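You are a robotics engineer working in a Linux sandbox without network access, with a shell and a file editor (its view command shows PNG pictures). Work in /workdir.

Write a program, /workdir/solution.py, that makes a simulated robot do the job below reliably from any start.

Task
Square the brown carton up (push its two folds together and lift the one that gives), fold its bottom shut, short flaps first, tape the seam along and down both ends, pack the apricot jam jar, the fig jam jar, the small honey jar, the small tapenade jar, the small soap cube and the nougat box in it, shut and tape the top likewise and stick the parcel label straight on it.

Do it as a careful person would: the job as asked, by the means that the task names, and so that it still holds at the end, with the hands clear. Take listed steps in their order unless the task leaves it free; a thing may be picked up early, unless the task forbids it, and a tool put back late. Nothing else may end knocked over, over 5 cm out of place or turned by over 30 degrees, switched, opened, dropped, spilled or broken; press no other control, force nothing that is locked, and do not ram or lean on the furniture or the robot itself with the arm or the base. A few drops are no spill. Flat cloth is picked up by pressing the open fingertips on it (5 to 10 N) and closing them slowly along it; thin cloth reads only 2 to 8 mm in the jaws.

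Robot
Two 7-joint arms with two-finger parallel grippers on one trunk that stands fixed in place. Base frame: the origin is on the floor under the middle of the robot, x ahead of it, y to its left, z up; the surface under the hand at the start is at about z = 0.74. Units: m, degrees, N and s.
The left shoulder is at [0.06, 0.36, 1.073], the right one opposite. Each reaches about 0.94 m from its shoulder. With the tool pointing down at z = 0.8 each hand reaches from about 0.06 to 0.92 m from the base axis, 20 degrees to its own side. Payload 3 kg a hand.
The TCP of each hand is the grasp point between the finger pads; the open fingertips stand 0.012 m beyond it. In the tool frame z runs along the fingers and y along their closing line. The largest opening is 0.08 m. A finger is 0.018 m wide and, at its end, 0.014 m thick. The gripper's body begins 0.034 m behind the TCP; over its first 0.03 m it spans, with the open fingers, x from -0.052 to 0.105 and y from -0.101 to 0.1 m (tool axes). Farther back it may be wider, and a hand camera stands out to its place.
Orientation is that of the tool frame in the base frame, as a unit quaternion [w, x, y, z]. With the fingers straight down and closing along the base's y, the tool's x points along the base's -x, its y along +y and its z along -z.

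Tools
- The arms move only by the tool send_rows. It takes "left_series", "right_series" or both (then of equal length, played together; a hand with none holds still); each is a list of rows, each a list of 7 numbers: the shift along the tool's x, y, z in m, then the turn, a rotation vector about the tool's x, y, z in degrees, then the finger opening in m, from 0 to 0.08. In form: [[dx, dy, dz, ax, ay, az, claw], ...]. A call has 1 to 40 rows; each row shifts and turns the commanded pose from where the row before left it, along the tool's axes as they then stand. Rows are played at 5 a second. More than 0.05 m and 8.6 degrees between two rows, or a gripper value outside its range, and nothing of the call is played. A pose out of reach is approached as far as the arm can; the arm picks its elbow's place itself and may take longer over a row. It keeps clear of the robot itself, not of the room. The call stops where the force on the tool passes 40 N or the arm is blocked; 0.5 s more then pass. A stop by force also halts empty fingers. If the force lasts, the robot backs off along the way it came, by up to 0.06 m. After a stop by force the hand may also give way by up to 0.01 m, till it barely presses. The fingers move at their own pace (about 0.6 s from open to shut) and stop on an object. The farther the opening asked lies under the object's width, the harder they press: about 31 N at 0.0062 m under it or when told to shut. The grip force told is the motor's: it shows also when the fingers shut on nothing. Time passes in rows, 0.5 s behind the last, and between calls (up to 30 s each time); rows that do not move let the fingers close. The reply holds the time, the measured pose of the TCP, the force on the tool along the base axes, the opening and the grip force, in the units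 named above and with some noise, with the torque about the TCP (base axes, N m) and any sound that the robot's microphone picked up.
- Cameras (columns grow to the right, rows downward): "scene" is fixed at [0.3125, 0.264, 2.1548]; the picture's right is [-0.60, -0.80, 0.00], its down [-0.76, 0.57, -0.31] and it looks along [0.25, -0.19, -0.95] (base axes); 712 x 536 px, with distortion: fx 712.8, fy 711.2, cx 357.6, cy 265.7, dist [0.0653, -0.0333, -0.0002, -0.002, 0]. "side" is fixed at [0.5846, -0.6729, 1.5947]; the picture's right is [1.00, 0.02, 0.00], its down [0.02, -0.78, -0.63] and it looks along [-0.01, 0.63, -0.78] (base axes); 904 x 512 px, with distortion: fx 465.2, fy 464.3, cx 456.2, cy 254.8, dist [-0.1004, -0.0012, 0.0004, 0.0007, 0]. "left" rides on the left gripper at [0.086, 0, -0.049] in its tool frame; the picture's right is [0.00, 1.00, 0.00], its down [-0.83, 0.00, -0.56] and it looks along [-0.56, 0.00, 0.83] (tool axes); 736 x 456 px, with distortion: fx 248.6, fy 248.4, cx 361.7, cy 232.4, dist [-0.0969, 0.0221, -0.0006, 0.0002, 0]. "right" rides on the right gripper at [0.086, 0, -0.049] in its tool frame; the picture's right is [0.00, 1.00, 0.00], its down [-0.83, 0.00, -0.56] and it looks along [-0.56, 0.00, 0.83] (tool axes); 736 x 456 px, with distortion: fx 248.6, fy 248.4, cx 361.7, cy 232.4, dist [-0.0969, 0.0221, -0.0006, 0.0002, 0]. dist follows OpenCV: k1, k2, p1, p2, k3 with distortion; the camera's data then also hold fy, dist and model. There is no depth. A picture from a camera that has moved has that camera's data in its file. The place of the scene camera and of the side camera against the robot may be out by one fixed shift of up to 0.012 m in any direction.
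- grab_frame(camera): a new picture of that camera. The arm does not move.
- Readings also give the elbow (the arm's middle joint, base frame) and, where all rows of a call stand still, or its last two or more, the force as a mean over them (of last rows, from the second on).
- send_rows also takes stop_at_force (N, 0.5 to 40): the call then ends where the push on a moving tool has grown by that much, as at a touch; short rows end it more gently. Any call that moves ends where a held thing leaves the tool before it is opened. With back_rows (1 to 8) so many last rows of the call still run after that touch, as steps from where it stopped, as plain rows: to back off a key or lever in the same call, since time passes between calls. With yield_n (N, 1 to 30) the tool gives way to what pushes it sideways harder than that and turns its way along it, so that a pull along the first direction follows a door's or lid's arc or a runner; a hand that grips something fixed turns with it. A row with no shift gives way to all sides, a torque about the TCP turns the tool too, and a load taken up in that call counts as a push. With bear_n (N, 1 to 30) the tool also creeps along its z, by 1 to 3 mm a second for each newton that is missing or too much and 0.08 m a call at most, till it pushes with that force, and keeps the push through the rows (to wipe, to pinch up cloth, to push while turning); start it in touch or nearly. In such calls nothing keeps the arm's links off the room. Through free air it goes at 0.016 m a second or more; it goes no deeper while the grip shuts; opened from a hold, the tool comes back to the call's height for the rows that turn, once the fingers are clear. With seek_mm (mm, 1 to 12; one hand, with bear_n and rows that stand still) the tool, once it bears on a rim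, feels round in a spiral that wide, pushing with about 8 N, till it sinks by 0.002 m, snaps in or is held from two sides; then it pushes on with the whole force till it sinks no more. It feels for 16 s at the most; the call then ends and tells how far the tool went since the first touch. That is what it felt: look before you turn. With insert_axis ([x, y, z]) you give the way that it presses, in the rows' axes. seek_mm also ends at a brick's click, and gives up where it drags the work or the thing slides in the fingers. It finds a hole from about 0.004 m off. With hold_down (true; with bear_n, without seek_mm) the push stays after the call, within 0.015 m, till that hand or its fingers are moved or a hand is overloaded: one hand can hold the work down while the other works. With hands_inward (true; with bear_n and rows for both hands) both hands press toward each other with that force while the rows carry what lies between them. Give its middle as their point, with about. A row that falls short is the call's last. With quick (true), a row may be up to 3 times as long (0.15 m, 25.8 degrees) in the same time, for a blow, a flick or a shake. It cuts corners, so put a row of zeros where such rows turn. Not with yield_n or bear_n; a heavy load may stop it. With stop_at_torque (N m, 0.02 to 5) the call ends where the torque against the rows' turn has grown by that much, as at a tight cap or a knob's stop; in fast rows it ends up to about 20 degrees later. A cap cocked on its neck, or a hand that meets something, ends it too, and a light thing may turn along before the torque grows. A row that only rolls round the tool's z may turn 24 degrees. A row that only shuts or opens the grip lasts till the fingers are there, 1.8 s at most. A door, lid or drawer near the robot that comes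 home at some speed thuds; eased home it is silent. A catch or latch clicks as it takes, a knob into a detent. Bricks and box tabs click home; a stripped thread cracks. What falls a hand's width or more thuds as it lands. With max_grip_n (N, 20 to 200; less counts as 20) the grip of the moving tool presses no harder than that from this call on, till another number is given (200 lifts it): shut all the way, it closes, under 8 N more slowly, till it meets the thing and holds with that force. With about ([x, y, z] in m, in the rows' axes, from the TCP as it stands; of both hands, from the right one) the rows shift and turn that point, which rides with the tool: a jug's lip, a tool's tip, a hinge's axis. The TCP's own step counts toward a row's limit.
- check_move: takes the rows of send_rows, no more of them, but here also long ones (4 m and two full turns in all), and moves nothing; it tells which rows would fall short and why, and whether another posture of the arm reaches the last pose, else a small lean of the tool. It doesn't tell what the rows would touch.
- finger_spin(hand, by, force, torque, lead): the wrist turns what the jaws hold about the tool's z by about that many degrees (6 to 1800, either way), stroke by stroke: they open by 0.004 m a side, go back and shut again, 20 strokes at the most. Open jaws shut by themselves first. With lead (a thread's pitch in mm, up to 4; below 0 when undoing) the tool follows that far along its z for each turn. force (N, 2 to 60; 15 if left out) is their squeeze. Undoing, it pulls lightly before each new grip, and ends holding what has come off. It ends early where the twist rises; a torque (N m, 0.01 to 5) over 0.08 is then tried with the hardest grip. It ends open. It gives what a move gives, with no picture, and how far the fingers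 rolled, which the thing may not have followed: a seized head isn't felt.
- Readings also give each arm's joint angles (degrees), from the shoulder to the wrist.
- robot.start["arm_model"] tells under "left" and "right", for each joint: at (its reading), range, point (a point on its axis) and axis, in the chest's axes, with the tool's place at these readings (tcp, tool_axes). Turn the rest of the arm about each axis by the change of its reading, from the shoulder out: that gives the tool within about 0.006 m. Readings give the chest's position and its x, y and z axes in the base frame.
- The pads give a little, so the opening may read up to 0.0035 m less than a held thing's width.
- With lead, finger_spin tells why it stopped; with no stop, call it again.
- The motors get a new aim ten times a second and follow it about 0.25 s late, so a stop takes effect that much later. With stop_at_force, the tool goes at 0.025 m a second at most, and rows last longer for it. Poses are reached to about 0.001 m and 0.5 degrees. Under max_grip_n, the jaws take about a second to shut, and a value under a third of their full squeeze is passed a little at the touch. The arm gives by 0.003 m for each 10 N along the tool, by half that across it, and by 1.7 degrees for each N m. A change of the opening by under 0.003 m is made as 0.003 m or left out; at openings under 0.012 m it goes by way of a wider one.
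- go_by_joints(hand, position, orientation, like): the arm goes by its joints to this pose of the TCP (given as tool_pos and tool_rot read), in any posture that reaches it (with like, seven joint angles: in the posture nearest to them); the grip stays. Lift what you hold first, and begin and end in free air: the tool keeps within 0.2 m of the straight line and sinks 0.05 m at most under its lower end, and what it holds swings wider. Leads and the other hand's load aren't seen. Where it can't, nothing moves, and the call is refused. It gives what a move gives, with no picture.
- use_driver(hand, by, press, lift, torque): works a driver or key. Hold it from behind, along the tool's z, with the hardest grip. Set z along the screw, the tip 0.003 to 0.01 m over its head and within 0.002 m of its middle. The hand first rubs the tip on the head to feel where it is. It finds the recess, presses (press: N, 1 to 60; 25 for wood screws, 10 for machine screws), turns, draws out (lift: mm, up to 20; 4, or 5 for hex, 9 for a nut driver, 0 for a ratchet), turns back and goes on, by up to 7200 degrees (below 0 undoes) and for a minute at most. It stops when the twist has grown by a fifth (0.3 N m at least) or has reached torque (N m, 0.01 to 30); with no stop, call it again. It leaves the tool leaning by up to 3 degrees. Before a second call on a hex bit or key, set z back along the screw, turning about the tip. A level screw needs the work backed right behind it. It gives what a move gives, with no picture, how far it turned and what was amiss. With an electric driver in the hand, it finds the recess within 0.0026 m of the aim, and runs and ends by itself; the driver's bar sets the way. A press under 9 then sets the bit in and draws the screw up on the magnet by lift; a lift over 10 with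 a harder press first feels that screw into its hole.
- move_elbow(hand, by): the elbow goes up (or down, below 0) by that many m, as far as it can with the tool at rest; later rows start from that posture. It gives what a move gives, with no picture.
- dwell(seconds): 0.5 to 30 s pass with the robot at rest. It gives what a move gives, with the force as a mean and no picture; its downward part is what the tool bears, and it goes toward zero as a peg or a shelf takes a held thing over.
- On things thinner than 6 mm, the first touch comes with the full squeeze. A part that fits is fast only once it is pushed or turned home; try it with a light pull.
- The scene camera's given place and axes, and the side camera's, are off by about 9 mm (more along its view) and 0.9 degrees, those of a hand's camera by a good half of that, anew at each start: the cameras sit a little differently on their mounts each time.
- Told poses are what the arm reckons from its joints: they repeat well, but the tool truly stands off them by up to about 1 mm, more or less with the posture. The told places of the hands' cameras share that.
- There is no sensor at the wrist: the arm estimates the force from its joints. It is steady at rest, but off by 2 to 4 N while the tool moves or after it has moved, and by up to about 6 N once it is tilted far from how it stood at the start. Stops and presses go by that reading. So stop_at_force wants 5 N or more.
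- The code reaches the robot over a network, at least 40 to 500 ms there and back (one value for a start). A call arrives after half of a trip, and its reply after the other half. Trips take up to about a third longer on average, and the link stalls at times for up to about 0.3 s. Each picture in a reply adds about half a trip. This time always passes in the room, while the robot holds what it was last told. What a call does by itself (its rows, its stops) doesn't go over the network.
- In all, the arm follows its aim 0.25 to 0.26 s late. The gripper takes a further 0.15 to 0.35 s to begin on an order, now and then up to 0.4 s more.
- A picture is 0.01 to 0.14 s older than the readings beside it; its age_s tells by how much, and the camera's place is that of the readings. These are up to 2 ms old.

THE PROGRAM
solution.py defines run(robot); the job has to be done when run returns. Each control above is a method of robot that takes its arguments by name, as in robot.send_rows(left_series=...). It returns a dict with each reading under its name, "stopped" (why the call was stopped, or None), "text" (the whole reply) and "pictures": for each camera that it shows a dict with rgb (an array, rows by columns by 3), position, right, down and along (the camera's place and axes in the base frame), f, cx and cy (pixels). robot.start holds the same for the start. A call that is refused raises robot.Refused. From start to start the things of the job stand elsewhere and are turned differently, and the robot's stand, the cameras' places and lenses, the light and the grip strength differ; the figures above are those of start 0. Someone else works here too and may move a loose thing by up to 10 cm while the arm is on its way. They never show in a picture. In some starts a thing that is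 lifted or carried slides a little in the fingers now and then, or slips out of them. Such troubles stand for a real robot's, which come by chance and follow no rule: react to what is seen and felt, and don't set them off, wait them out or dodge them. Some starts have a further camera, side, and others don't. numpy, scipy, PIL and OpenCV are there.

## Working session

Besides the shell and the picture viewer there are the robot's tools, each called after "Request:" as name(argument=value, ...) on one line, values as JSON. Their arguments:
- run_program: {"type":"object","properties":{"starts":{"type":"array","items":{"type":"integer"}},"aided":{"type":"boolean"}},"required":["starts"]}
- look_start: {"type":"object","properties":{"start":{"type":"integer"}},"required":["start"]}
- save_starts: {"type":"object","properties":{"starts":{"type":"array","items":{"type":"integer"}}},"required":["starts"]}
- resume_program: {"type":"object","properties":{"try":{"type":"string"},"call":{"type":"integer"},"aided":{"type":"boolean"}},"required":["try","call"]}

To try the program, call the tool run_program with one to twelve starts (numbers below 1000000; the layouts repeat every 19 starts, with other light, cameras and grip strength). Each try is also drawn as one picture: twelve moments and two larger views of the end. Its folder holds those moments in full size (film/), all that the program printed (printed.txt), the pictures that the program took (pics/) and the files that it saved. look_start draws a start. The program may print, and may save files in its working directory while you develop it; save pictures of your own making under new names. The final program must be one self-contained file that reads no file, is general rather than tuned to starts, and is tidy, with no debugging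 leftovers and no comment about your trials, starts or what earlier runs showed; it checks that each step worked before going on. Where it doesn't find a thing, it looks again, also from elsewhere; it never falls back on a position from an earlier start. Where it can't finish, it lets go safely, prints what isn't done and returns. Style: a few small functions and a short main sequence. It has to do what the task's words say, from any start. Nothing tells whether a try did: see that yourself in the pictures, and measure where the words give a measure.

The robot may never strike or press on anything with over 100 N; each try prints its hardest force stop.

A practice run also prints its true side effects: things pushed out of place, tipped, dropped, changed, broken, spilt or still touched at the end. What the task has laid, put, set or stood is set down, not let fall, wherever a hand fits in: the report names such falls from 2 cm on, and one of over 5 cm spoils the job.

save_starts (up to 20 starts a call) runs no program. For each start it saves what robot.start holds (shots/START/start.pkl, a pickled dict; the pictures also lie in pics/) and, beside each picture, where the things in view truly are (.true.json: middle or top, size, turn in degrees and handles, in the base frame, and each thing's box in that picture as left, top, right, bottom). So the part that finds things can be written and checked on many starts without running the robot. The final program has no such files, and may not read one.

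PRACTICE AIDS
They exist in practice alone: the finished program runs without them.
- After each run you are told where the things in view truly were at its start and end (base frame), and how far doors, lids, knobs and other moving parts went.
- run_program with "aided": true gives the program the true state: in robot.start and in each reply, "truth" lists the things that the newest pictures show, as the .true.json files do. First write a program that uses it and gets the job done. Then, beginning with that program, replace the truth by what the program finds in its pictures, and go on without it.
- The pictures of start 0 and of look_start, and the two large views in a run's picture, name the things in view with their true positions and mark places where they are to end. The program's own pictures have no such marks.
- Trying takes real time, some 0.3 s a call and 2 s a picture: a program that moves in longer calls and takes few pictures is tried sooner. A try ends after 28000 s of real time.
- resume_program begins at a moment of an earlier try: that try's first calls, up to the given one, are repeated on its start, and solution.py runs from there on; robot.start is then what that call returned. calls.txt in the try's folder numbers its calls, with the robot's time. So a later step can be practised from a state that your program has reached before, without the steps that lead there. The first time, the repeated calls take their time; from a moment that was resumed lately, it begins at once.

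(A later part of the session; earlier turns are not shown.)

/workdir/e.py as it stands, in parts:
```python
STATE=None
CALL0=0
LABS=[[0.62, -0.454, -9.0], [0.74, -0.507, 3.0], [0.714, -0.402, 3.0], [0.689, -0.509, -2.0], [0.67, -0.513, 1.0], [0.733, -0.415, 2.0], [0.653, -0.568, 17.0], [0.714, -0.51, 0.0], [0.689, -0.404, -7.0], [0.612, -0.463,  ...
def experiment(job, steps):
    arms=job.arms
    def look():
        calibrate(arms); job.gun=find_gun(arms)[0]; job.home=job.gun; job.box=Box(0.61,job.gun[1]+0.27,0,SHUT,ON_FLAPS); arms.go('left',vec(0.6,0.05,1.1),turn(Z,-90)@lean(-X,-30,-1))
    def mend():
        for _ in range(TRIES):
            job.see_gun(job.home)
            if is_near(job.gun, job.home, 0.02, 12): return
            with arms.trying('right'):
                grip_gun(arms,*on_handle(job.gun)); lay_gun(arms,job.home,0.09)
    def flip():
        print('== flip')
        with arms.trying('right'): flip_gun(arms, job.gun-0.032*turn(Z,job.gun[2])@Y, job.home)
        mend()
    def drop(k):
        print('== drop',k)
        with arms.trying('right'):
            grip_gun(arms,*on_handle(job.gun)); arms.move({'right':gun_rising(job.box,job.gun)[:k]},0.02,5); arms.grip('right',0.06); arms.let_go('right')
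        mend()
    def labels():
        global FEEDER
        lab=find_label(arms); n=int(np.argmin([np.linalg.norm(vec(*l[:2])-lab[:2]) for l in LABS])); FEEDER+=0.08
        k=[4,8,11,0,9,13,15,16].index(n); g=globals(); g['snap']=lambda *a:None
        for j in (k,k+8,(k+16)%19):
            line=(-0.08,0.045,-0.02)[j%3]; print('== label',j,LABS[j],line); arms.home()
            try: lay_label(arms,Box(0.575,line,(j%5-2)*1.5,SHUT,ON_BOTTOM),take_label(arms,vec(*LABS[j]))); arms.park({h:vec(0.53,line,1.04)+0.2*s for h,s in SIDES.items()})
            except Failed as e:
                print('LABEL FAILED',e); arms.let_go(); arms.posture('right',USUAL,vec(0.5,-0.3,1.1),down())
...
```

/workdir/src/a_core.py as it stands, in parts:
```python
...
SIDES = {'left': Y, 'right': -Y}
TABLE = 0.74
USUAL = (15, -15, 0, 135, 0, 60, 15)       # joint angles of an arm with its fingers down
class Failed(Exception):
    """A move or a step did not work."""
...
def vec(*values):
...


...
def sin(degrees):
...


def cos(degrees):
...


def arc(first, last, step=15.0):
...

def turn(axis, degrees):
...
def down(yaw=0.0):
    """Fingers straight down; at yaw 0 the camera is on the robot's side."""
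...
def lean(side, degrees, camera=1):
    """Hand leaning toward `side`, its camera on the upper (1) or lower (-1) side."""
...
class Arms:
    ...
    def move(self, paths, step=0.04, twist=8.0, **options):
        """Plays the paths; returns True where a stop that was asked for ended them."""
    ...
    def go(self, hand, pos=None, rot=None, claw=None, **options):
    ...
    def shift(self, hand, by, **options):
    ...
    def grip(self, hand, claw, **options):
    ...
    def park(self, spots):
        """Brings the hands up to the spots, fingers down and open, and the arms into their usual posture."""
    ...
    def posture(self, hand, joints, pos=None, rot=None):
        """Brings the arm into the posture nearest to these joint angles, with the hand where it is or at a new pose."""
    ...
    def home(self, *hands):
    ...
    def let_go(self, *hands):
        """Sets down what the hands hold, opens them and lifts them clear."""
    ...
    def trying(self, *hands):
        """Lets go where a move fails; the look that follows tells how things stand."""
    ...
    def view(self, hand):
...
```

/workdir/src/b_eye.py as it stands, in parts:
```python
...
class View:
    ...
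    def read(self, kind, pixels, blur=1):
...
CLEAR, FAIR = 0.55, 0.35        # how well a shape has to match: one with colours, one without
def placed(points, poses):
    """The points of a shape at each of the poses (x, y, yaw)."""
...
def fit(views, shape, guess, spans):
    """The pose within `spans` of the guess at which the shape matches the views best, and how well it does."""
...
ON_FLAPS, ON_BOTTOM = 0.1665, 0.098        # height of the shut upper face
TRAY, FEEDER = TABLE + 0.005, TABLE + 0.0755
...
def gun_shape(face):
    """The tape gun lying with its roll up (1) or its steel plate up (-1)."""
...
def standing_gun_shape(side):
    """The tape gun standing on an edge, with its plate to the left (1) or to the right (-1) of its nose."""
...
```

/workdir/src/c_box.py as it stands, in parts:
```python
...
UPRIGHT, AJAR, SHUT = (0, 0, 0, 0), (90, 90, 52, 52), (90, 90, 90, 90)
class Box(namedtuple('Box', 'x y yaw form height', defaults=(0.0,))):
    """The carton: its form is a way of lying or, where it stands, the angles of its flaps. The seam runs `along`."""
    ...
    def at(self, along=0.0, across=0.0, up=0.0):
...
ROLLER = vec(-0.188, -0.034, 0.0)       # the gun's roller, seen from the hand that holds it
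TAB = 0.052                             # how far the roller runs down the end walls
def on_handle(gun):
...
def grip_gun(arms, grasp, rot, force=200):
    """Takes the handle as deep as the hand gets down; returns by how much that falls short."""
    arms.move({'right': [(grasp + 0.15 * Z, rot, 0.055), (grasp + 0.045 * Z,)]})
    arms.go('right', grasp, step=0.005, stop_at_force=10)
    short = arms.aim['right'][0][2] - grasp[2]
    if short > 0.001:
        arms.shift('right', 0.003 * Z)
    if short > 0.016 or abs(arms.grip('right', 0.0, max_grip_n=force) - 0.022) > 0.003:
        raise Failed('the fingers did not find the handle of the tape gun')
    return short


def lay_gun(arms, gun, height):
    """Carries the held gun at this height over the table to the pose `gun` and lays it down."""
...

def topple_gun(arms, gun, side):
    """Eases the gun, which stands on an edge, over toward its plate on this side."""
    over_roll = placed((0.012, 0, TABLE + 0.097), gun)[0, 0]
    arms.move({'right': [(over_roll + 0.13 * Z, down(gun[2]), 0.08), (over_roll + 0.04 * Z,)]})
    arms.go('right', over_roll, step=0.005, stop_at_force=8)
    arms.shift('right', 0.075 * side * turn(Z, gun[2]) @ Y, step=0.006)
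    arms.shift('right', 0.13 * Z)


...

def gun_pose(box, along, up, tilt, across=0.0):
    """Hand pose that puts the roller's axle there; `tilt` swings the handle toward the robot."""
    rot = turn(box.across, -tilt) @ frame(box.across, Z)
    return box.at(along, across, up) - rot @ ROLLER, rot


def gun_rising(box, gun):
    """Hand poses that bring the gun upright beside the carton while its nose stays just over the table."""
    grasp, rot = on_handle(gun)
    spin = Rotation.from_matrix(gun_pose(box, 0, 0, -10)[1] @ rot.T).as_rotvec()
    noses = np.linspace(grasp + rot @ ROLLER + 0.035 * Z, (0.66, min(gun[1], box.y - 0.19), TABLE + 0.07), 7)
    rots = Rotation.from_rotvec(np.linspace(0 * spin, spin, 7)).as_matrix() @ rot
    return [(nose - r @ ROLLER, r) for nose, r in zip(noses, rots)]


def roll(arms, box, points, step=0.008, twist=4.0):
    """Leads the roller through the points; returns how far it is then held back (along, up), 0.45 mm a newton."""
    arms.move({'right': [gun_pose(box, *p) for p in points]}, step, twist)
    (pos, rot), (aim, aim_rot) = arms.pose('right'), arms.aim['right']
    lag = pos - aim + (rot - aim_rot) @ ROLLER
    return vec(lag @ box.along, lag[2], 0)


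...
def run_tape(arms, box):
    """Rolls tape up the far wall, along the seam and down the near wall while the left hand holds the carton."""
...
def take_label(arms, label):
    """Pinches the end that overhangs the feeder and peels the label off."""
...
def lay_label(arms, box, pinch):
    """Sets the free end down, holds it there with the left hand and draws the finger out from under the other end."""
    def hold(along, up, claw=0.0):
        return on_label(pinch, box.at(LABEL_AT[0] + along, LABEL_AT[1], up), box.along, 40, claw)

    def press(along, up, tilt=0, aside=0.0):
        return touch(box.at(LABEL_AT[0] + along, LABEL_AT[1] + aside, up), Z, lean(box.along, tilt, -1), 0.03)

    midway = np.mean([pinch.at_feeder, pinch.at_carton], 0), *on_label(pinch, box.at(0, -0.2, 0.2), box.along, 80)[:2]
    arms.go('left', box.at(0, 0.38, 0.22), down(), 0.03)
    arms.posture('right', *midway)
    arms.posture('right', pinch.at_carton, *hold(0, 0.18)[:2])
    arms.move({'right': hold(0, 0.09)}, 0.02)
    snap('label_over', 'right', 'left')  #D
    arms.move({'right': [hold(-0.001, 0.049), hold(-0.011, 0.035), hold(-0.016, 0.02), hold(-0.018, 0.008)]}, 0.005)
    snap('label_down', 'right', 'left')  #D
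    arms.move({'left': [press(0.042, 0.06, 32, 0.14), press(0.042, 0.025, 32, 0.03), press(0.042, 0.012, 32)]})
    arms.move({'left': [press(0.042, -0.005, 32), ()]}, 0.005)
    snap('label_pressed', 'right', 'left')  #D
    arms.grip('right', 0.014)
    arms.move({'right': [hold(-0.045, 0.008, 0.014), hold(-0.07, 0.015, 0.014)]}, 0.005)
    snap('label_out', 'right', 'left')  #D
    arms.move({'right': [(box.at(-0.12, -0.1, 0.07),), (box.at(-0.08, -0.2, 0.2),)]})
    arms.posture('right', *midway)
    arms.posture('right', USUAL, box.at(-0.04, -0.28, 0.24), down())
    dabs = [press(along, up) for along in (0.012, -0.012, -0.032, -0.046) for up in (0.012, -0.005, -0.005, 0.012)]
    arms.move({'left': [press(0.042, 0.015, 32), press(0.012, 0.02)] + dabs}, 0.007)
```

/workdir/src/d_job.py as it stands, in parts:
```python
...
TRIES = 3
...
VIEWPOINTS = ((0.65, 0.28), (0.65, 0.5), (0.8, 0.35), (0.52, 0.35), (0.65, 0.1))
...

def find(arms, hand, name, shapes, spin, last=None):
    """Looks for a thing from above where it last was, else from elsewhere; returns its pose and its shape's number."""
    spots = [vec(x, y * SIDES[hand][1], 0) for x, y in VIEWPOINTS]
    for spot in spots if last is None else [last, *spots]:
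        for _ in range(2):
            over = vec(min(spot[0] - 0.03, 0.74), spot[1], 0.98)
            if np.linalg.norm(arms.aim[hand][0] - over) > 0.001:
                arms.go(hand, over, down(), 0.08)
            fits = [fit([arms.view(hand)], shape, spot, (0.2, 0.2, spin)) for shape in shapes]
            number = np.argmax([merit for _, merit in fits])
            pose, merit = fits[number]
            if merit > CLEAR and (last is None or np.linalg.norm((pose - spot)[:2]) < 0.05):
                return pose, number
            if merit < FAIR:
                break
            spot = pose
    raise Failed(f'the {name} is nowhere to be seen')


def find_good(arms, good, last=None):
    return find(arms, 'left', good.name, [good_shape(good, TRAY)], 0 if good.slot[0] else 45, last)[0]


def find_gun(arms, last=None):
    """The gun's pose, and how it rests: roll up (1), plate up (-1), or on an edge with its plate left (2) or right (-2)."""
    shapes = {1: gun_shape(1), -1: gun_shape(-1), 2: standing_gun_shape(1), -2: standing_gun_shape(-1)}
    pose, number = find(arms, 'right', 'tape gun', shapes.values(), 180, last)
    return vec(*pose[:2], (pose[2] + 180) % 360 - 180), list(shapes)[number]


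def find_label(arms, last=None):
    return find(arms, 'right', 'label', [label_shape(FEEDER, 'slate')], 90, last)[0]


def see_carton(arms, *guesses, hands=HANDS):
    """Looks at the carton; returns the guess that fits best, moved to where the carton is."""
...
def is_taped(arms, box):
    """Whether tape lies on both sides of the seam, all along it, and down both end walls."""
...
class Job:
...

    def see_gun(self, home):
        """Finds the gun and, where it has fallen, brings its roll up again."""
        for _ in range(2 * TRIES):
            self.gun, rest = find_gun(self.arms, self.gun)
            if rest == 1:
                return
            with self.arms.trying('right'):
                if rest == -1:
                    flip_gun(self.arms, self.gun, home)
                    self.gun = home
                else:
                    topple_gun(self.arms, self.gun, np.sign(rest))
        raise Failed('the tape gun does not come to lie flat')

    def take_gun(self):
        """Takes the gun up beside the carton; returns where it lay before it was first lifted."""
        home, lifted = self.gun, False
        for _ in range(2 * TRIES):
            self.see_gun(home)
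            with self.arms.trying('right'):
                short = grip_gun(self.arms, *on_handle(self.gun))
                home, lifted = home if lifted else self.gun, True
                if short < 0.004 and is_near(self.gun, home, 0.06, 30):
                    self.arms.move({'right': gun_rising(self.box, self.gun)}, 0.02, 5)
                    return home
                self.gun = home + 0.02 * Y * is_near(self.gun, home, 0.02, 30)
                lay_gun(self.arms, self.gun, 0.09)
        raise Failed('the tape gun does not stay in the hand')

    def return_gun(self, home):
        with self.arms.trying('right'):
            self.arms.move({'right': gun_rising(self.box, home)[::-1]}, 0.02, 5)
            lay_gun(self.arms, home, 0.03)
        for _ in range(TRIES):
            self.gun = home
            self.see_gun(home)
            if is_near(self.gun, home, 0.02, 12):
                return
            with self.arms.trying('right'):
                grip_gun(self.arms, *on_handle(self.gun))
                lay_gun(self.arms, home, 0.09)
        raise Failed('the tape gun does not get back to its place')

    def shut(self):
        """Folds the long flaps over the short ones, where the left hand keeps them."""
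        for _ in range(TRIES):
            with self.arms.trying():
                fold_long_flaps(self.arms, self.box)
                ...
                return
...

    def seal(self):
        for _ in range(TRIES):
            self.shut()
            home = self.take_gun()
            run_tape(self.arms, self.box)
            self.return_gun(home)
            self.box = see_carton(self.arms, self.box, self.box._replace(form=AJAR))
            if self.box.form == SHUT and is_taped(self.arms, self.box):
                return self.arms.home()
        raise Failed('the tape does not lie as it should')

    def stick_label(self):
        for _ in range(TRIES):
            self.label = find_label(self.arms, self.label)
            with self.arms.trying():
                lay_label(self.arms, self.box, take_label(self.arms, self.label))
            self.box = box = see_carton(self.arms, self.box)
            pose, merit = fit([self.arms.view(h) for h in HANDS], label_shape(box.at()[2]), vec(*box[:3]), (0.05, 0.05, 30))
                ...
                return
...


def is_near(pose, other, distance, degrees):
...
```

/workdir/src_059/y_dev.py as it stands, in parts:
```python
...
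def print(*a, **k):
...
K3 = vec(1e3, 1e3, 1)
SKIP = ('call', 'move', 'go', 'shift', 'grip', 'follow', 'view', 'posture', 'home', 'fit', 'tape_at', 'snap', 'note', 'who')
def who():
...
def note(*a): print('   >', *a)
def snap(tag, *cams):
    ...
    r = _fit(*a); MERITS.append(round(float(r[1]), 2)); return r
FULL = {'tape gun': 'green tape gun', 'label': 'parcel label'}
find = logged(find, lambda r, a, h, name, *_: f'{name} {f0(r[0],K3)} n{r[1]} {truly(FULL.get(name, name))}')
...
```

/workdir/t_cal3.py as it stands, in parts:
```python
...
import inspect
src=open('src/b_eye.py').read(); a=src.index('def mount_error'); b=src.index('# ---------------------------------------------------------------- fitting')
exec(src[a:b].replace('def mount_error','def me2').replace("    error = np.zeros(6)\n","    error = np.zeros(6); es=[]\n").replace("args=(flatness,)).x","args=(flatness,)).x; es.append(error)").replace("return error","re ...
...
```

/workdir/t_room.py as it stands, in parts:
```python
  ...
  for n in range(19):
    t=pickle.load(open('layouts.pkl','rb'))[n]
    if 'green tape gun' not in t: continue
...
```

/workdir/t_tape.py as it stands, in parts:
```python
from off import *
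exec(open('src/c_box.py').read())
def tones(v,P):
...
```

```bash
cd /workdir && grep -ah "flip_gun" runs/060*/log.txt | grep -a "NOTE" | sed 's/.*NOTE//' | cut -c1-40 | sort | uniq -c; python - <<'E'
def sub(f,a,b):
    s=open(f).read(); assert s.count(a)==1,(f,a,s.count(a)); open(f,'w').write(s.replace(a,b))
def between(f,a,b,new):
    s=open(f).read(); i=s.index(a); j=s.index(b,i); open(f,'w').write(s[:i]+new+s[j:])
A,B,C,D='src/a_core.py','src/b_eye.py','src/c_box.py','src/d_job.py'
between(D,"def find(arms","def find_good",'''def first_match(view, shapes, guess, spans):
    """Merit, number and pose of the first of the shapes that matches clearly, else of the best one."""
    found = []
    for number, shape in enumerate(shapes):
        pose, merit = fit([view], shape, guess, spans)
        found.append((merit, number, pose))
        if merit > CLEAR:
            break
    return max(found)


def find(arms, hand, name, shapes, spin, last=None):
    """Looks for a thing from above where it last was, else from elsewhere; returns its pose and its shape's number."""
    spots = [vec(x, y * SIDES[hand][1], 0) for x, y in VIEWPOINTS]
    for spot in spots if last is None else [last, *spots]:
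        for _ in range(2):
            over = vec(min(spot[0] - 0.03, 0.74), spot[1], 0.98)
            if np.linalg.norm(arms.aim[hand][0] - over) > 0.001:
                with suppress(Failed):
                    arms.go(hand, over, down(), 0.08)
            merit, number, pose = first_match(arms.view(hand), shapes, spot, (0.2, 0.2, spin))
            if merit > CLEAR and (last is None or np.linalg.norm((pose - spot)[:2]) < 0.05):
                return vec(*pose[:2], (pose[2] + 180) % 360 - 180), number
            if merit < FAIR:
                break
            spot = pose
    raise Failed(f'the {name} is nowhere to be seen')


''')
between(D,"def find_gun","def find_label",'''def find_gun(arms, last=None):
    """The gun's pose, and how it rests."""
    shapes = [gun_shape(1), gun_shape(-1), standing_gun_shape(1), standing_gun_shape(-1)]
    pose, number = find(arms, 'right', 'tape gun', shapes, 180, last)
    return pose, ('roll up', 'plate up', 'on edge', 'on edge')[number]


''')
between(D,"    def see_gun","    def shut",'''    def take_gun(self):
        """Takes the gun by its handle; where the hand finds no room to get down, it first moves the gun a little."""
        for _ in range(TRIES + 1):
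            self.gun = find_gun(self.arms, self.gun)[0]
            with self.arms.trying('right'):
                if grip_gun(self.arms, *on_handle(self.gun)) < 0.004:
                    return
                lay_gun(self.arms, self.gun + 0.015 * Y, 0.025)
        raise Failed('the hand does not get hold of the tape gun')

    def restore_gun(self):
        """Sees that the gun lies in its place with its roll up, however it came down."""
        gun = self.gun
        for _ in range(3 * TRIES):
            gun, rest = find_gun(self.arms, gun)
            if rest == 'roll up' and is_near(gun, self.gun, 0.012, 8):
                return
            with self.arms.trying('right'):
                if rest == 'on edge':
                    topple_gun(self.arms, gun)
                elif rest == 'plate up':
                    flip_gun(self.arms, gun, self.gun)
                else:
                    grip_gun(self.arms, *on_handle(gun))
                    lay_gun(self.arms, self.gun, 0.09)
        raise Failed('the tape gun does not get back to its place')

''')
between(D,"    def seal","    def stick_label",'''    def seal(self):
        for _ in range(2 * TRIES):
            self.shut()
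            self.take_gun()
            with self.arms.trying():
                self.arms.move({'right': gun_rising(self.box, self.gun)}, 0.02, 5)
                run_tape(self.arms, self.box)
                self.arms.move({'right': gun_rising(self.box, self.gun)[::-1]}, 0.02, 5)
                lay_gun(self.arms, self.gun, 0.03)
            self.arms.home('left')
            self.restore_gun()
            self.box = see_carton(self.arms, self.box, self.box._replace(form=AJAR))
            if self.box.form == SHUT and is_taped(self.arms, self.box):
                return self.arms.home()
        raise Failed('the tape does not lie as it should')

''')
between(C,"def topple_gun","def gun_pose",'''def topple_gun(arms, gun):
    """Eases the gun, which stands on an edge, over onto its plate."""
    fits = {side: fit([arms.view('right')], standing_gun_shape(side), gun, (0.04, 0.04, 10)) for side in (1, -1)}
    side = max(fits, key=lambda side: fits[side][1])
    gun = fits[side][0]
    note('topple', fits)  #D
    over_roll = placed((0.012, 0, TABLE + 0.097), gun)[0, 0]
    arms.move({'right': [(over_roll + 0.14 * Z, down((gun[2] + 90) % 180 - 90), 0.08), (over_roll + 0.1 * Z,)]})
    arms.go('right', over_roll, step=0.005, stop_at_force=8)
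    arms.shift('right', 0.075 * side * turn(Z, gun[2]) @ Y, step=0.005, stop_at_force=10)
    arms.shift('right', 0.14 * Z)


def flip_gun(arms, gun, goal):
    """Lifts the upturned gun by the end of its handle, so that it swings down in a light grip, and lays it over at `goal`."""
    def swung(pose, side, angle, height=0.285):
        return placed((0.145 - 0.285 * cos(angle), 0.016 * side, TABLE + 0.029 + height * sin(angle)), pose)[0, 0]

    grip_gun(arms, swung(gun, 1, 0), down((gun[2] + 90) % 180 - 90), force=20)
    half_turn = 180 * (abs(gun[2]) < 90) + goal[2]
    arms.move({'right': [(swung(gun, 1, a),) for a in arc(0, 60)] + [(swung(gun, 1, 90, 0.3),)]}, 0.015)
    arms.move({'right': [(swung(goal, -1, 90, 0.3), down(half_turn / 2)),
                         (None, turn(turn(Z, goal[2]) @ Y, -20) @ down(half_turn))]}, 0.02, 6)
    arms.go('right', swung(goal, -1, 90, 0.24), step=0.003, stop_at_force=6)
    height = arms.aim['right'][0][2] - TABLE - 0.029
    arms.move({'right': [(swung(goal, -1, a, height),) for a in arc(90, 0)]}, 0.012)
    arms.grip('right', 0.05, max_grip_n=200)
    arms.move({'right': [(swung(goal, -1, 0) + 0.2 * Z, down(half_turn)), (None, down(half_turn / 2)), (None, down())]})


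''')
between(C,"def gun_rising","def roll(",'''def gun_rising(box, gun):
    """Hand poses that bring the gun upright over its own place, with its nose just above the table."""
    grasp, rot = on_handle(gun)
    first, last = grasp + rot @ ROLLER + 0.03 * Z, vec(0.68, min(gun[1], box.y - 0.19), TABLE + 0.07)
    poses = []
    for part, pitch, swing in zip(np.linspace(0, 1, 7), (0, 20, 40, 55, 68, 82, 100), (0, 0, 10, 30, 55, 80, 90)):
        rot = turn(Z, gun[2] + part * (box.yaw - gun[2])) @ turn(Y, pitch) @ turn(X, swing) @ down()
        poses.append((first + part * (last - first) - rot @ ROLLER, rot))
    return poses


''')
sub(C,"""    arms.move({'right': [(grasp + 0.15 * Z, rot, 0.055), (grasp + 0.045 * Z,)]})
    arms.go('right', grasp, step=0.005""","""    arms.go('right', grasp + 0.2 * Z, rot, 0.055)
    arms.go('right', grasp, step=0.005""")
sub(C,"arms.go('left', box.at(0, 0.38, 0.22), down(), 0.03)","arms.go('left', box.at(0.02, 0.38, 0.22), lean(Y, 0, -1), 0.03)")
sub(C,"[press(0.042, 0.06, 32, 0.14), press(0.042, 0.025, 32, 0.03)","[press(0.042, 0.12, 20, 0.18), press(0.042, 0.025, 32, 0.04)")
sub('src/y_dev.py',"'snap', 'note', 'who')","'snap', 'note', 'who', 'first_match')")
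import pickle
L=pickle.load(open('layouts.pkl','rb'))
labs=[[*t['parcel label']['centre'][:2],t['parcel label']['yaw']+90] for t in L.values()]
open('e.py','w').write(f'''STATE=None
CALL0=0
LABS={labs}
def experiment(job, steps):
    arms=job.arms
    def look():
        arms.home(); job.gun=find_gun(arms)[0]; job.box=Box(0.61,job.gun[1]+0.27,0,SHUT,ON_FLAPS); job.lab=find_label(arms)
        job.k=[4,8,11,0,9,13].index(int(np.argmin([np.linalg.norm(vec(*l[:2])-job.lab[:2]) for l in LABS])))
    def drop(k):
        print('== drop',k); home=job.gun; job.take_gun(); job.gun=home
        with arms.trying('right'):
            p=gun_rising(job.box,job.gun); arms.move({{'right':p[:k]+[(*p[k],0.06)]}},0.02,5); arms.let_go('right')
        job.restore_gun()
    def labels():
        global FEEDER
        FEEDER+=0.08; k=job.k; g=globals(); g['snap']=lambda *a:None
        for j in [k,k+6,k+12]+[18]*(k==0):
            line=(-0.08,0.045,-0.02)[(j//6+k)%3]; print('== label',j,LABS[j],line); arms.home()
            try: lay_label(arms,Box(0.575,line,(j%5-2)*1.5,SHUT,ON_BOTTOM),take_label(arms,vec(*LABS[j]))); arms.park({{h:vec(0.53,line,1.04)+0.2*s for h,s in SIDES.items()}})
            except Failed as e:
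                print('LABEL FAILED',e); arms.let_go(); arms.posture('right',USUAL,vec(0.5,-0.3,1.1),down()); arms.posture('left',USUAL,vec(0.5,0.3,1.1),down())
        arms.home()
    def guns():
        try:
            job.take_gun(); p=gun_rising(job.box,job.gun); arms.move({{'right':p}},0.02,5); note(arms.reading['right_joint angles']); roll(arms,job.box,[(0.133,-TAB,-10,-0.125)],0.02); roll(arms,job.box,[(-0.14,-TAB+0.01,30,-0.13)],0.02)
            arms.move({{'right':p[::-1]}},0.02,5); lay_gun(arms,job.gun,0.03); job.restore_gun()
            for k in ((3,5),(4,2))[job.k%2]: drop(k)
        except Failed as e: print('GUN FAILED',e); snap('abort','right')
    return [('look',look),('labels',labels),('guns',guns)]
''')
E
./B
```

```text
      2  ['right hand out of reach, approached a
```

Request:
run_program(starts=[4,8,11,0,9,13], aided=true)

```text
start 4: the program ran to its end; ended at 551 s after 129 calls; force stops 0; side effects: none; picture: runs/061_start4/film.png
truly, at the start (base frame, m): brown carton middle [0.647, 0.027, 0.741], turned -119.0 degrees; apricot jam jar middle [0.744, 0.284, 0.774], turned 93.0 degrees; brown carton inside top [0.61, 0.047, 0.813], turned -119.0 degrees; fig jam jar middle [0.74, 0.366, 0.774], turned 93.0 degrees; small honey jar middle [0.66, 0.279, 0.774], turned 93.0 degrees; small tapenade jar middle [0.655, 0.361, 0.774], turned 93.0 degrees; small soap cube middle [0.829, 0.288, 0.767], turned 93.0 degrees; nougat box middle [0.825, 0.37, 0.765], turned 93.0 degrees; parcel label middle [0.67, -0.513, 0.815], turned -89.0 degrees; brown carton back top flap middle [0.653, -0.136, 0.75], turned to 0.0 degrees (shut 90.0, open 0.0); brown carton right top flap middle [0.635, -0.16, 0.744],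 turned to -0.0 degrees (shut 90.0, open 0.0); goods tray middle [0.742, 0.325, 0.748], turned 93.0 degrees; brown carton back wall middle [0.58, -0.096, 0.75], turned to 178.0 degrees (shut 90.0, open 0.0); brown carton right wall middle [0.566, -0.122, 0.744], turned to 2.0 degrees (shut 90.0, open 0.0); green tape gun middle [0.674, -0.336, 0.769], turned -4.0 degrees; brown carton left bottom flap middle [0.592, 0.092, 0.747], turned to 0.0 degrees (shut 90.0, open 0.0)
truly, at the end (base frame, m): brown carton middle [0.65, 0.039, 0.745], turned -127.0 degrees; apricot jam jar middle [0.744, 0.284, 0.774], turned 93.0 degrees; brown carton inside top [0.615, 0.062, 0.816], turned -127.0 degrees; fig jam jar middle [0.74, 0.366, 0.774], turned 93.0 degrees; small honey jar middle [0.66, 0.279, 0.774], turned 93.0 degrees; small tapenade jar middle [0.655, 0.361, 0.774], turned 93.0 degrees; small soap cube middle [0.829, 0.288, 0.767], turned 93.0 degrees; nougat box middle [0.825, 0.37, 0.765], turned 93.0 degrees; parcel label middle [0.67, -0.513, 0.815], turned -89.0 degrees; green tape gun middle [0.656, -0.145, 0.795], turned -79.0 degrees; brown carton back top flap middle [0.632, -0.123, 0.748], turned to 0.5 degrees (shut 90.0, open 0.0); brown carton right top flap middle [0.611, -0.145, 0.741], turned to -0.0 degrees (shut 90.0, open 0.0); brown carton back wall middle [0.566, -0.073, 0.748], turned to 178.0 degrees (shut 90.0, open 0.0); brown carton right wall middle [0.548, -0.097, 0.742], turned to 2.0 degrees (shut 90.0, open 0.0); brown carton front top flap middle [0.717, -0.011, 0.745], turned to 0.1 degrees (shut 90.0, open 0.0); brown carton left top flap middle [0.732, 0.015, 0.752], turned to 0.0 degrees (shut 90.0, open 0.0)
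truly, parts that move: brown carton back top flap turns from 90 (shut) to 0 (open) degrees: 0 at the start, 0 to 0.6 on the way, 0.5 at the end; brown carton right top flap turns from 90 (shut) to 0 (open) degrees: -0 at the start, -0.1 to -0 on the way, -0 at the end; brown carton back wall turns from 90 (shut) to 0 (open) degrees: 178 at the start, 178 to 178 on the way, 178 at the end; brown carton right wall turns from 90 (shut) to 0 (open) degrees: 2 at the start, 2 to 2 on the way, 2 at the end; brown carton left bottom flap turns from 90 (shut) to 0 (open) degrees: 0 at the start, 0 to 0 on the way, 0 at the end; brown carton right bottom flap turns from 90 (shut) to 0 (open) degrees: -0 at the start, -0 to 0.1 on the way, 0.1 at the end; brown carton back bottom flap turns from 90 (shut) to 0 (open) degrees: 0 at the start, 0 to 0 on the way, 0 at the end; brown carton front bottom flap turns from 90 (shut) to 0 (open) degrees: 0 at the start, 0 to 0 on the way, 0 at the end

start 8: the program ran to its end; ended at 410 s after 117 calls; force stops 0; side effects: none; picture: runs/061_start8/film.png
truly, at the start (base frame, m): apricot jam jar middle [0.632, 0.468, 0.774], turned -106.0 degrees; brown carton inside top [0.646, 0.152, 0.813], turned -126.0 degrees; fig jam jar middle [0.61, 0.389, 0.774], turned -106.0 degrees; small honey jar middle [0.714, 0.445, 0.774], turned -106.0 degrees; small tapenade jar middle [0.692, 0.366, 0.774], turned -106.0 degrees; small soap cube middle [0.55, 0.491, 0.767], turned -106.0 degrees; nougat box middle [0.528, 0.412, 0.765], turned -106.0 degrees; parcel label middle [0.689, -0.404, 0.815], turned -97.0 degrees; goods tray middle [0.621, 0.429, 0.748], turned -106.0 degrees; brown carton right bottom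 flap middle [0.516, 0.036, 0.744], turned to -0.0 degrees (shut 90.0, open 0.0); brown carton back bottom flap middle [0.531, 0.062, 0.75], turned to 0.0 degrees (shut 90.0, open 0.0); brown carton right wall middle [0.581, -0.011, 0.744], turned to 2.0 degrees (shut 90.0, open 0.0); brown carton back wall middle [0.598, 0.014, 0.75], turned to 178.0 degrees (shut 90.0, open 0.0); brown carton back top flap middle [0.665, -0.035, 0.75], turned to 0.0 degrees (shut 90.0, open 0.0); green tape gun middle [0.635, -0.243, 0.769], turned 4.0 degrees; brown carton left bottom flap middle [0.634, 0.198, 0.747], turned to 0.0 degrees (shut 90.0, open 0.0)
truly, at the end (base frame, m): apricot jam jar middle [0.632, 0.468, 0.774], turned -106.0 degrees; brown carton inside top [0.647, 0.152, 0.813], turned -126.0 degrees; fig jam jar middle [0.61, 0.389, 0.774], turned -106.0 degrees; small honey jar middle [0.714, 0.445, 0.774], turned -106.0 degrees; small tapenade jar middle [0.692, 0.366, 0.774], turned -106.0 degrees; small soap cube middle [0.55, 0.491, 0.767], turned -106.0 degrees; nougat box middle [0.528, 0.412, 0.765], turned -106.0 degrees; parcel label middle [0.689, -0.404, 0.815], turned -97.0 degrees; green tape gun middle [0.628, -0.244, 0.769], turned 1.0 degrees; label feeder middle [0.715, -0.408, 0.777], turned -97.0 degrees; brown carton right top flap middle [0.644, -0.057, 0.744], turned to -0.0 degrees (shut 90.0, open 0.0); brown carton back top flap middle [0.665, -0.035, 0.75], turned to 0.1 degrees (shut 90.0, open 0.0); brown carton right wall middle [0.58, -0.01, 0.744], turned to 2.0 degrees (shut 90.0, open 0.0); brown carton back wall middle [0.598, 0.014, 0.75], turned to 178.0 degrees (shut 90.0, open 0.0); brown carton right bottom flap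 middle [0.516, 0.037, 0.744], turned to -0.0 degrees (shut 90.0, open 0.0); carton leaflet middle [0.942, -0.167, 0.873], turned -88.0 degrees
truly, parts that move: brown carton right bottom flap turns from 90 (shut) to 0 (open) degrees: -0 at the start, -0 to -0 on the way, -0 at the end; brown carton back bottom flap turns from 90 (shut) to 0 (open) degrees: 0 at the start, 0 to 0 on the way, 0 at the end; brown carton right wall turns from 90 (shut) to 0 (open) degrees: 2 at the start, 2 to 2 on the way, 2 at the end; brown carton back wall turns from 90 (shut) to 0 (open) degrees: 178 at the start, 178 to 178 on the way, 178 at the end; brown carton back top flap turns from 90 (shut) to 0 (open) degrees: 0 at the start, 0 to 0.1 on the way, 0.1 at the end; brown carton left bottom flap turns from 90 (shut) to 0 (open) degrees: 0 at the start, 0 to 0.2 on the way, 0.2 at the end; brown carton front bottom flap turns from 90 (shut) to 0 (open) degrees: 0 at the start, 0 to 0 on the way, 0 at the end; brown carton left wall turns from 90 (shut) to 0 (open) degrees: 2 at the start, 2 to 2 on the way, 2 at the end

start 11: the program ran to its end; ended at 496 s after 137 calls; force stops 0; side effects: none; picture: runs/061_start11/film.png
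truly, at the start (base frame, m): brown carton middle [0.611, 0.073, 0.741], turned -16.0 degrees; apricot jam jar middle [0.775, 0.374, 0.774], turned -108.0 degrees; brown carton inside top [0.599, 0.033, 0.813], turned -16.0 degrees; fig jam jar middle [0.75, 0.296, 0.774], turned -108.0 degrees; small honey jar middle [0.856, 0.348, 0.774], turned -108.0 degrees; small tapenade jar middle [0.831, 0.27, 0.774], turned -108.0 degrees; small soap cube middle [0.694, 0.4, 0.767], turned -108.0 degrees; nougat box middle [0.669, 0.321, 0.765], turned -108.0 degrees; parcel label middle [0.674, -0.517, 0.815], turned -78.0 degrees; green tape gun middle [0.648, -0.298, 0.769], turned 0.0 degrees; brown carton front bottom flap middle [0.588, -0.006, 0.741], turned to 0.0 degrees (shut 90.0, open 0.0); brown carton left bottom flap middle [0.56, 0.005, 0.747], turned to 0.0 degrees (shut 90.0, open 0.0); brown carton back bottom flap middle [0.723, -0.045, 0.75], turned to 0.0 degrees (shut 90.0, open 0.0); brown carton left top flap middle [0.604, 0.158, 0.747], turned to 0.0 degrees (shut 90.0, open 0.0); brown carton right bottom flap middle [0.753, -0.05, 0.744], turned to -0.0 degrees (shut 90.0, open 0.0); brown carton front top flap middle [0.634, 0.153, 0.741], turned to 0.0 degrees (shut 90.0, open 0.0)
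truly, at the end (base frame, m): brown carton middle [0.614, 0.086, 0.741], turned -11.0 degrees; apricot jam jar middle [0.775, 0.374, 0.774], turned -108.0 degrees; brown carton inside top [0.606, 0.044, 0.813], turned -11.0 degrees; fig jam jar middle [0.75, 0.296, 0.774], turned -108.0 degrees; small honey jar middle [0.856, 0.348, 0.774], turned -108.0 degrees; small tapenade jar middle [0.831, 0.27, 0.774], turned -108.0 degrees; small soap cube middle [0.694, 0.4, 0.767], turned -108.0 degrees; nougat box middle [0.669, 0.321, 0.765], turned -108.0 degrees; parcel label middle [0.674, -0.517, 0.815], turned -78.0 degrees; green tape gun middle [0.654, -0.302, 0.769], turned 1.0 degrees; label feeder middle [0.699, -0.511, 0.777], turned -78.0 degrees; brown carton back bottom flap middle [0.736, -0.022, 0.749], turned to 0.5 degrees (shut 90.0, open 0.0); brown carton left top flap middle [0.599, 0.17, 0.747], turned to 0.0 degrees (shut 90.0, open 0.0); carton leaflet middle [0.983, -0.21, 0.873], turned -77.0 degrees; brown carton right bottom flap middle [0.766, -0.024, 0.744], turned to -0.1 degrees (shut 90.0, open 0.0); brown carton front bottom flap middle [0.598, 0.004, 0.742], turned to 0.1 degrees (shut 90.0, open 0.0)
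truly, parts that move: brown carton front bottom flap turns from 90 (shut) to 0 (open) degrees: 0 at the start, 0 to 0.1 on the way, 0.1 at the end; brown carton left bottom flap turns from 90 (shut) to 0 (open) degrees: 0 at the start, 0 to 0 on the way, 0 at the end; brown carton back bottom flap turns from 90 (shut) to 0 (open) degrees: 0 at the start, 0 to 0.6 on the way, 0.5 at the end; brown carton left top flap turns from 90 (shut) to 0 (open) degrees: 0 at the start, 0 to 0 on the way, 0 at the end; brown carton right bottom flap turns from 90 (shut) to 0 (open) degrees: -0 at the start, -0.2 to -0 on the way, -0.1 at the end; brown carton front top flap turns from 90 (shut) to 0 (open) degrees: 0 at the start, 0 to 0.1 on the way, 0.1 at the end; brown carton left wall turns from 90 (shut) to 0 (open) degrees: 2 at the start, 2 to 2 on the way, 2 at the end; brown carton back top flap turns from 90 (shut) to 0 (open) degrees: 0 at the start, 0 to 0 on the way, 0 at the end

start 0: the program ran to its end; ended at 448 s after 126 calls; force stops 0; side effects: none; picture: runs/061_start0/film.png
truly, at the start (base frame, m): brown carton middle [0.552, 0.057, 0.741], turned -55.0 degrees; apricot jam jar middle [0.734, 0.365, 0.774], turned -134.0 degrees; brown carton inside top [0.517, 0.033, 0.813], turned -55.0 degrees; fig jam jar middle [0.677, 0.305, 0.774], turned -134.0 degrees; small honey jar middle [0.796, 0.306, 0.774], turned -134.0 degrees; small tapenade jar middle [0.739, 0.247, 0.774], turned -134.0 degrees; small soap cube middle [0.673, 0.423, 0.767], turned -134.0 degrees; nougat box middle [0.616, 0.364, 0.765], turned -134.0 degrees; parcel label middle [0.62, -0.454, 0.815], turned -99.0 degrees; brown carton front bottom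 flap middle [0.484, 0.009, 0.741], turned to 0.0 degrees (shut 90.0, open 0.0); brown carton left bottom flap middle [0.469, 0.036, 0.747], turned to 0.0 degrees (shut 90.0, open 0.0); brown carton back bottom flap middle [0.564, -0.105, 0.75], turned to 0.0 degrees (shut 90.0, open 0.0); brown carton left wall middle [0.534, 0.081, 0.747], turned to 2.0 degrees (shut 90.0, open 0.0); brown carton back wall middle [0.632, -0.058, 0.75], turned to 178.0 degrees (shut 90.0, open 0.0); brown carton left top flap middle [0.599, 0.127, 0.747], turned to 0.0 degrees (shut 90.0, open 0.0); brown carton front top flap middle [0.619, 0.104, 0.741], turned to 0.0 degrees (shut 90.0, open 0.0)
truly, at the end (base frame, m): brown carton middle [0.552, 0.057, 0.741], turned -55.0 degrees; apricot jam jar middle [0.734, 0.365, 0.774], turned -134.0 degrees; brown carton inside top [0.517, 0.033, 0.813], turned -55.0 degrees; fig jam jar middle [0.677, 0.305, 0.774], turned -134.0 degrees; small honey jar middle [0.796, 0.306, 0.774], turned -134.0 degrees; small tapenade jar middle [0.739, 0.247, 0.774], turned -134.0 degrees; small soap cube middle [0.673, 0.423, 0.767], turned -134.0 degrees; nougat box middle [0.616, 0.364, 0.765], turned -134.0 degrees; parcel label middle [0.62, -0.454, 0.815], turned -99.0 degrees; green tape gun middle [0.606, -0.289, 0.769], turned -5.0 degrees; label feeder middle [0.646, -0.458, 0.777], turned -99.0 degrees; brown carton back bottom flap middle [0.564, -0.105, 0.75], turned to 0.0 degrees (shut 90.0, open 0.0); brown carton back wall middle [0.632, -0.058, 0.75], turned to 178.0 degrees (shut 90.0, open 0.0); brown carton back top flap middle [0.7, -0.01, 0.75], turned to 0.0 degrees (shut 90.0, open 0.0); brown carton front bottom flap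 middle [0.484, 0.009, 0.741], turned to 0.0 degrees (shut 90.0, open 0.0); carton leaflet middle [0.928, -0.216, 0.873], turned -100.0 degrees
truly, parts that move: brown carton front bottom flap turns from 90 (shut) to 0 (open) degrees: 0 at the start, 0 to 0 on the way, 0 at the end; brown carton left bottom flap turns from 90 (shut) to 0 (open) degrees: 0 at the start, 0 to 0 on the way, 0 at the end; brown carton back bottom flap turns from 90 (shut) to 0 (open) degrees: 0 at the start, 0 to 0 on the way, 0 at the end; brown carton left wall turns from 90 (shut) to 0 (open) degrees: 2 at the start, 2 to 2 on the way, 2 at the end; brown carton back wall turns from 90 (shut) to 0 (open) degrees: 178 at the start, 178 to 178 on the way, 178 at the end; brown carton left top flap turns from 90 (shut) to 0 (open) degrees: 0 at the start, 0 to 0 on the way, 0 at the end; brown carton front top flap turns from 90 (shut) to 0 (open) degrees: 0 at the start, 0 to 0 on the way, 0 at the end; brown carton back top flap turns from 90 (shut) to 0 (open) degrees: 0 at the start, 0 to 0 on the way, 0 at the end

start 9: the program crashed; ended at 4 s after 3 calls; force stops 0; side effects: none; picture: runs/061_start9/film.png
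truly, at the start (base frame, m): brown carton middle [0.587, 0.035, 0.741], turned -69.0 degrees; apricot jam jar middle [0.591, 0.318, 0.774], turned 69.0 degrees; brown carton inside top [0.547, 0.02, 0.813], turned -69.0 degrees; fig jam jar middle [0.62, 0.395, 0.774], turned 69.0 degrees; small honey jar middle [0.512, 0.348, 0.774], turned 69.0 degrees; small tapenade jar middle [0.541, 0.425, 0.774], turned 69.0 degrees; small soap cube middle [0.671, 0.288, 0.767], turned 69.0 degrees; nougat box middle [0.7, 0.365, 0.765], turned 69.0 degrees; parcel label middle [0.612, -0.463, 0.815], turned -83.0 degrees; brown carton back bottom flap middle [0.559, -0.125, 0.75], turned to 0.0 degrees (shut 90.0, open 0.0); brown carton front bottom flap middle [0.509, 0.005, 0.741], turned to 0.0 degrees (shut 90.0, open 0.0); brown carton left bottom flap middle [0.502, 0.035, 0.747], turned to 0.0 degrees (shut 90.0, open 0.0); brown carton back wall middle [0.636, -0.096, 0.75], turned to 178.0 degrees (shut 90.0, open 0.0); brown carton left wall middle [0.576, 0.063, 0.747], turned to 2.0 degrees (shut 90.0, open 0.0); goods tray middle [0.606, 0.357, 0.748], turned 69.0 degrees; brown carton back top flap middle [0.714, -0.067, 0.75], turned to 0.0 degrees (shut 90.0, open 0.0)
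truly, at the end (base frame, m): brown carton middle [0.587, 0.035, 0.741], turned -69.0 degrees; apricot jam jar middle [0.591, 0.318, 0.774], turned 69.0 degrees; brown carton inside top [0.547, 0.02, 0.813], turned -69.0 degrees; fig jam jar middle [0.62, 0.395, 0.774], turned 69.0 degrees; small honey jar middle [0.512, 0.348, 0.774], turned 69.0 degrees; small tapenade jar middle [0.541, 0.425, 0.774], turned 69.0 degrees; small soap cube middle [0.671, 0.288, 0.767], turned 69.0 degrees; nougat box middle [0.7, 0.365, 0.765], turned 69.0 degrees; parcel label middle [0.612, -0.463, 0.815], turned -83.0 degrees; green tape gun middle [0.597, -0.309, 0.769], turned 0.0 degrees; brown carton right bottom flap middle [0.573, -0.152, 0.744], turned to -0.0 degrees (shut 90.0, open 0.0); label feeder middle [0.638, -0.46, 0.777], turned -83.0 degrees; brown carton right wall middle [0.647, -0.124, 0.744], turned to 2.0 degrees (shut 90.0, open 0.0); brown carton back bottom flap middle [0.559, -0.125, 0.75], turned to 0.0 degrees (shut 90.0, open 0.0); brown carton back wall middle [0.636, -0.096, 0.75], turned to 178.0 degrees (shut 90.0, open 0.0); carton leaflet middle [0.895, -0.241, 0.873], turned -82.0 degrees
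truly, parts that move: brown carton back bottom flap turns from 90 (shut) to 0 (open) degrees: 0 at the start, 0 to 0 on the way, 0 at the end; brown carton front bottom flap turns from 90 (shut) to 0 (open) degrees: 0 at the start, 0 to 0 on the way, 0 at the end; brown carton left bottom flap turns from 90 (shut) to 0 (open) degrees: 0 at the start, 0 to 0 on the way, 0 at the end; brown carton back wall turns from 90 (shut) to 0 (open) degrees: 178 at the start, 178 to 178 on the way, 178 at the end; brown carton left wall turns from 90 (shut) to 0 (open) degrees: 2 at the start, 2 to 2 on the way, 2 at the end; brown carton back top flap turns from 90 (shut) to 0 (open) degrees: 0 at the start, 0 to 0 on the way, 0 at the end; brown carton right bottom flap turns from 90 (shut) to 0 (open) degrees: -0 at the start, -0 to -0 on the way, -0 at the end; brown carton right wall turns from 90 (shut) to 0 (open) degrees: 2 at the start, 2 to 2 on the way, 2 at the end
Traceback (most recent call last):
  File "solution.py", line 1228, in run
    def run(robot): _run(Spy(robot))
                    ~~~~^^^^^^^^^^^^
  File "solution.py", line 1142, in run
    step()
    ~~~~^^
  File "solution.py", line 1236, in look
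    job.k=[4,8,11,0,9,13].index(int(np.argmin([np.linalg.norm(vec(*l[:2])-job.lab[:2]) for l in LABS])))
          ~~~~~~~~~~~~~~~~~~~~~^^^^^^^^^^^^^^^^^^^^^^^^^^^^^^^^^^^^^^^^^^^^^^^^^^^^^^^^^^^^^^^^^^^^^^^^^
ValueError: 16 is not in list

start 13: the program ran to its end; ended at 656 s after 131 calls; force stops 0; side effects: none; picture: runs/061_start13/film.png
truly, at the start (base frame, m): brown carton middle [0.579, 0.154, 0.741], turned -90.0 degrees; apricot jam jar middle [0.694, 0.478, 0.774], turned -47.0 degrees; brown carton inside top [0.537, 0.154, 0.813], turned -90.0 degrees; fig jam jar middle [0.75, 0.419, 0.774], turned -47.0 degrees; small honey jar middle [0.756, 0.537, 0.774], turned -47.0 degrees; small tapenade jar middle [0.812, 0.477, 0.774], turned -47.0 degrees; small soap cube middle [0.632, 0.42, 0.767], turned -47.0 degrees; nougat box middle [0.688, 0.36, 0.765], turned -47.0 degrees; parcel label middle [0.64, -0.364, 0.815], turned -76.0 degrees; brown carton back top flap middle [0.663, 0.015, 0.75], turned to 0.0 degrees (shut 90.0, open 0.0); brown carton back wall middle [0.58, 0.014, 0.75], turned to 178.0 degrees (shut 90.0, open 0.0); goods tray middle [0.722, 0.449, 0.748], turned -47.0 degrees; green tape gun middle [0.619, -0.202, 0.769], turned -2.0 degrees; brown carton back bottom flap middle [0.497, 0.013, 0.75], turned to 0.0 degrees (shut 90.0, open 0.0); brown carton front top flap middle [0.662, 0.155, 0.741], turned to 0.0 degrees (shut 90.0, open 0.0); brown carton left bottom flap middle [0.499, 0.183, 0.747], turned to 0.0 degrees (shut 90.0, open 0.0)
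truly, at the end (base frame, m): brown carton middle [0.54, 0.159, 0.742], turned -87.0 degrees; apricot jam jar middle [0.694, 0.478, 0.774], turned -47.0 degrees; brown carton inside top [0.498, 0.157, 0.813], turned -87.0 degrees; fig jam jar middle [0.75, 0.419, 0.774], turned -47.0 degrees; small honey jar middle [0.756, 0.537, 0.774], turned -47.0 degrees; small tapenade jar middle [0.812, 0.477, 0.774], turned -47.0 degrees; small soap cube middle [0.632, 0.42, 0.767], turned -47.0 degrees; nougat box middle [0.688, 0.36, 0.765], turned -47.0 degrees; parcel label middle [0.64, -0.364, 0.815], turned -76.0 degrees; brown carton front bottom flap middle [0.457, 0.155, 0.742], turned to 0.1 degrees (shut 90.0, open 0.0); brown carton back bottom flap middle [0.464, 0.015, 0.75], turned to 0.0 degrees (shut 90.0, open 0.0); brown carton left bottom flap middle [0.459, 0.185, 0.747], turned to -0.0 degrees (shut 90.0, open 0.0); brown carton back wall middle [0.546, 0.019, 0.75], turned to 178.0 degrees (shut 90.0, open 0.0); brown carton left wall middle [0.539, 0.189, 0.747], turned to 2.0 degrees (shut 90.0, open 0.0); green tape gun middle [0.656, 0.148, 0.792], turned -4.0 degrees; brown carton front top flap middle [0.623, 0.163, 0.742], turned to 0.3 degrees (shut 90.0, open 0.0)
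truly, parts that move: brown carton back top flap turns from 90 (shut) to 0 (open) degrees: 0 at the start, 0 to 0.7 on the way, 0.7 at the end; brown carton back wall turns from 90 (shut) to 0 (open) degrees: 178 at the start, 178 to 178 on the way, 178 at the end; brown carton back bottom flap turns from 90 (shut) to 0 (open) degrees: 0 at the start, 0 to 0 on the way, 0 at the end; brown carton front top flap turns from 90 (shut) to 0 (open) degrees: 0 at the start, 0 to 0.5 on the way, 0.3 at the end; brown carton left bottom flap turns from 90 (shut) to 0 (open) degrees: 0 at the start, 0 to 0 on the way, -0 at the end; brown carton front bottom flap turns from 90 (shut) to 0 (open) degrees: 0 at the start, 0 to 0.1 on the way, 0.1 at the end; brown carton left wall turns from 90 (shut) to 0 (open) degrees: 2 at the start, 2 to 2 on the way, 2 at the end; brown carton left top flap turns from 90 (shut) to 0 (open) degrees: 0 at the start, -0.1 to 0.1 on the way, 0.1 at the end
```

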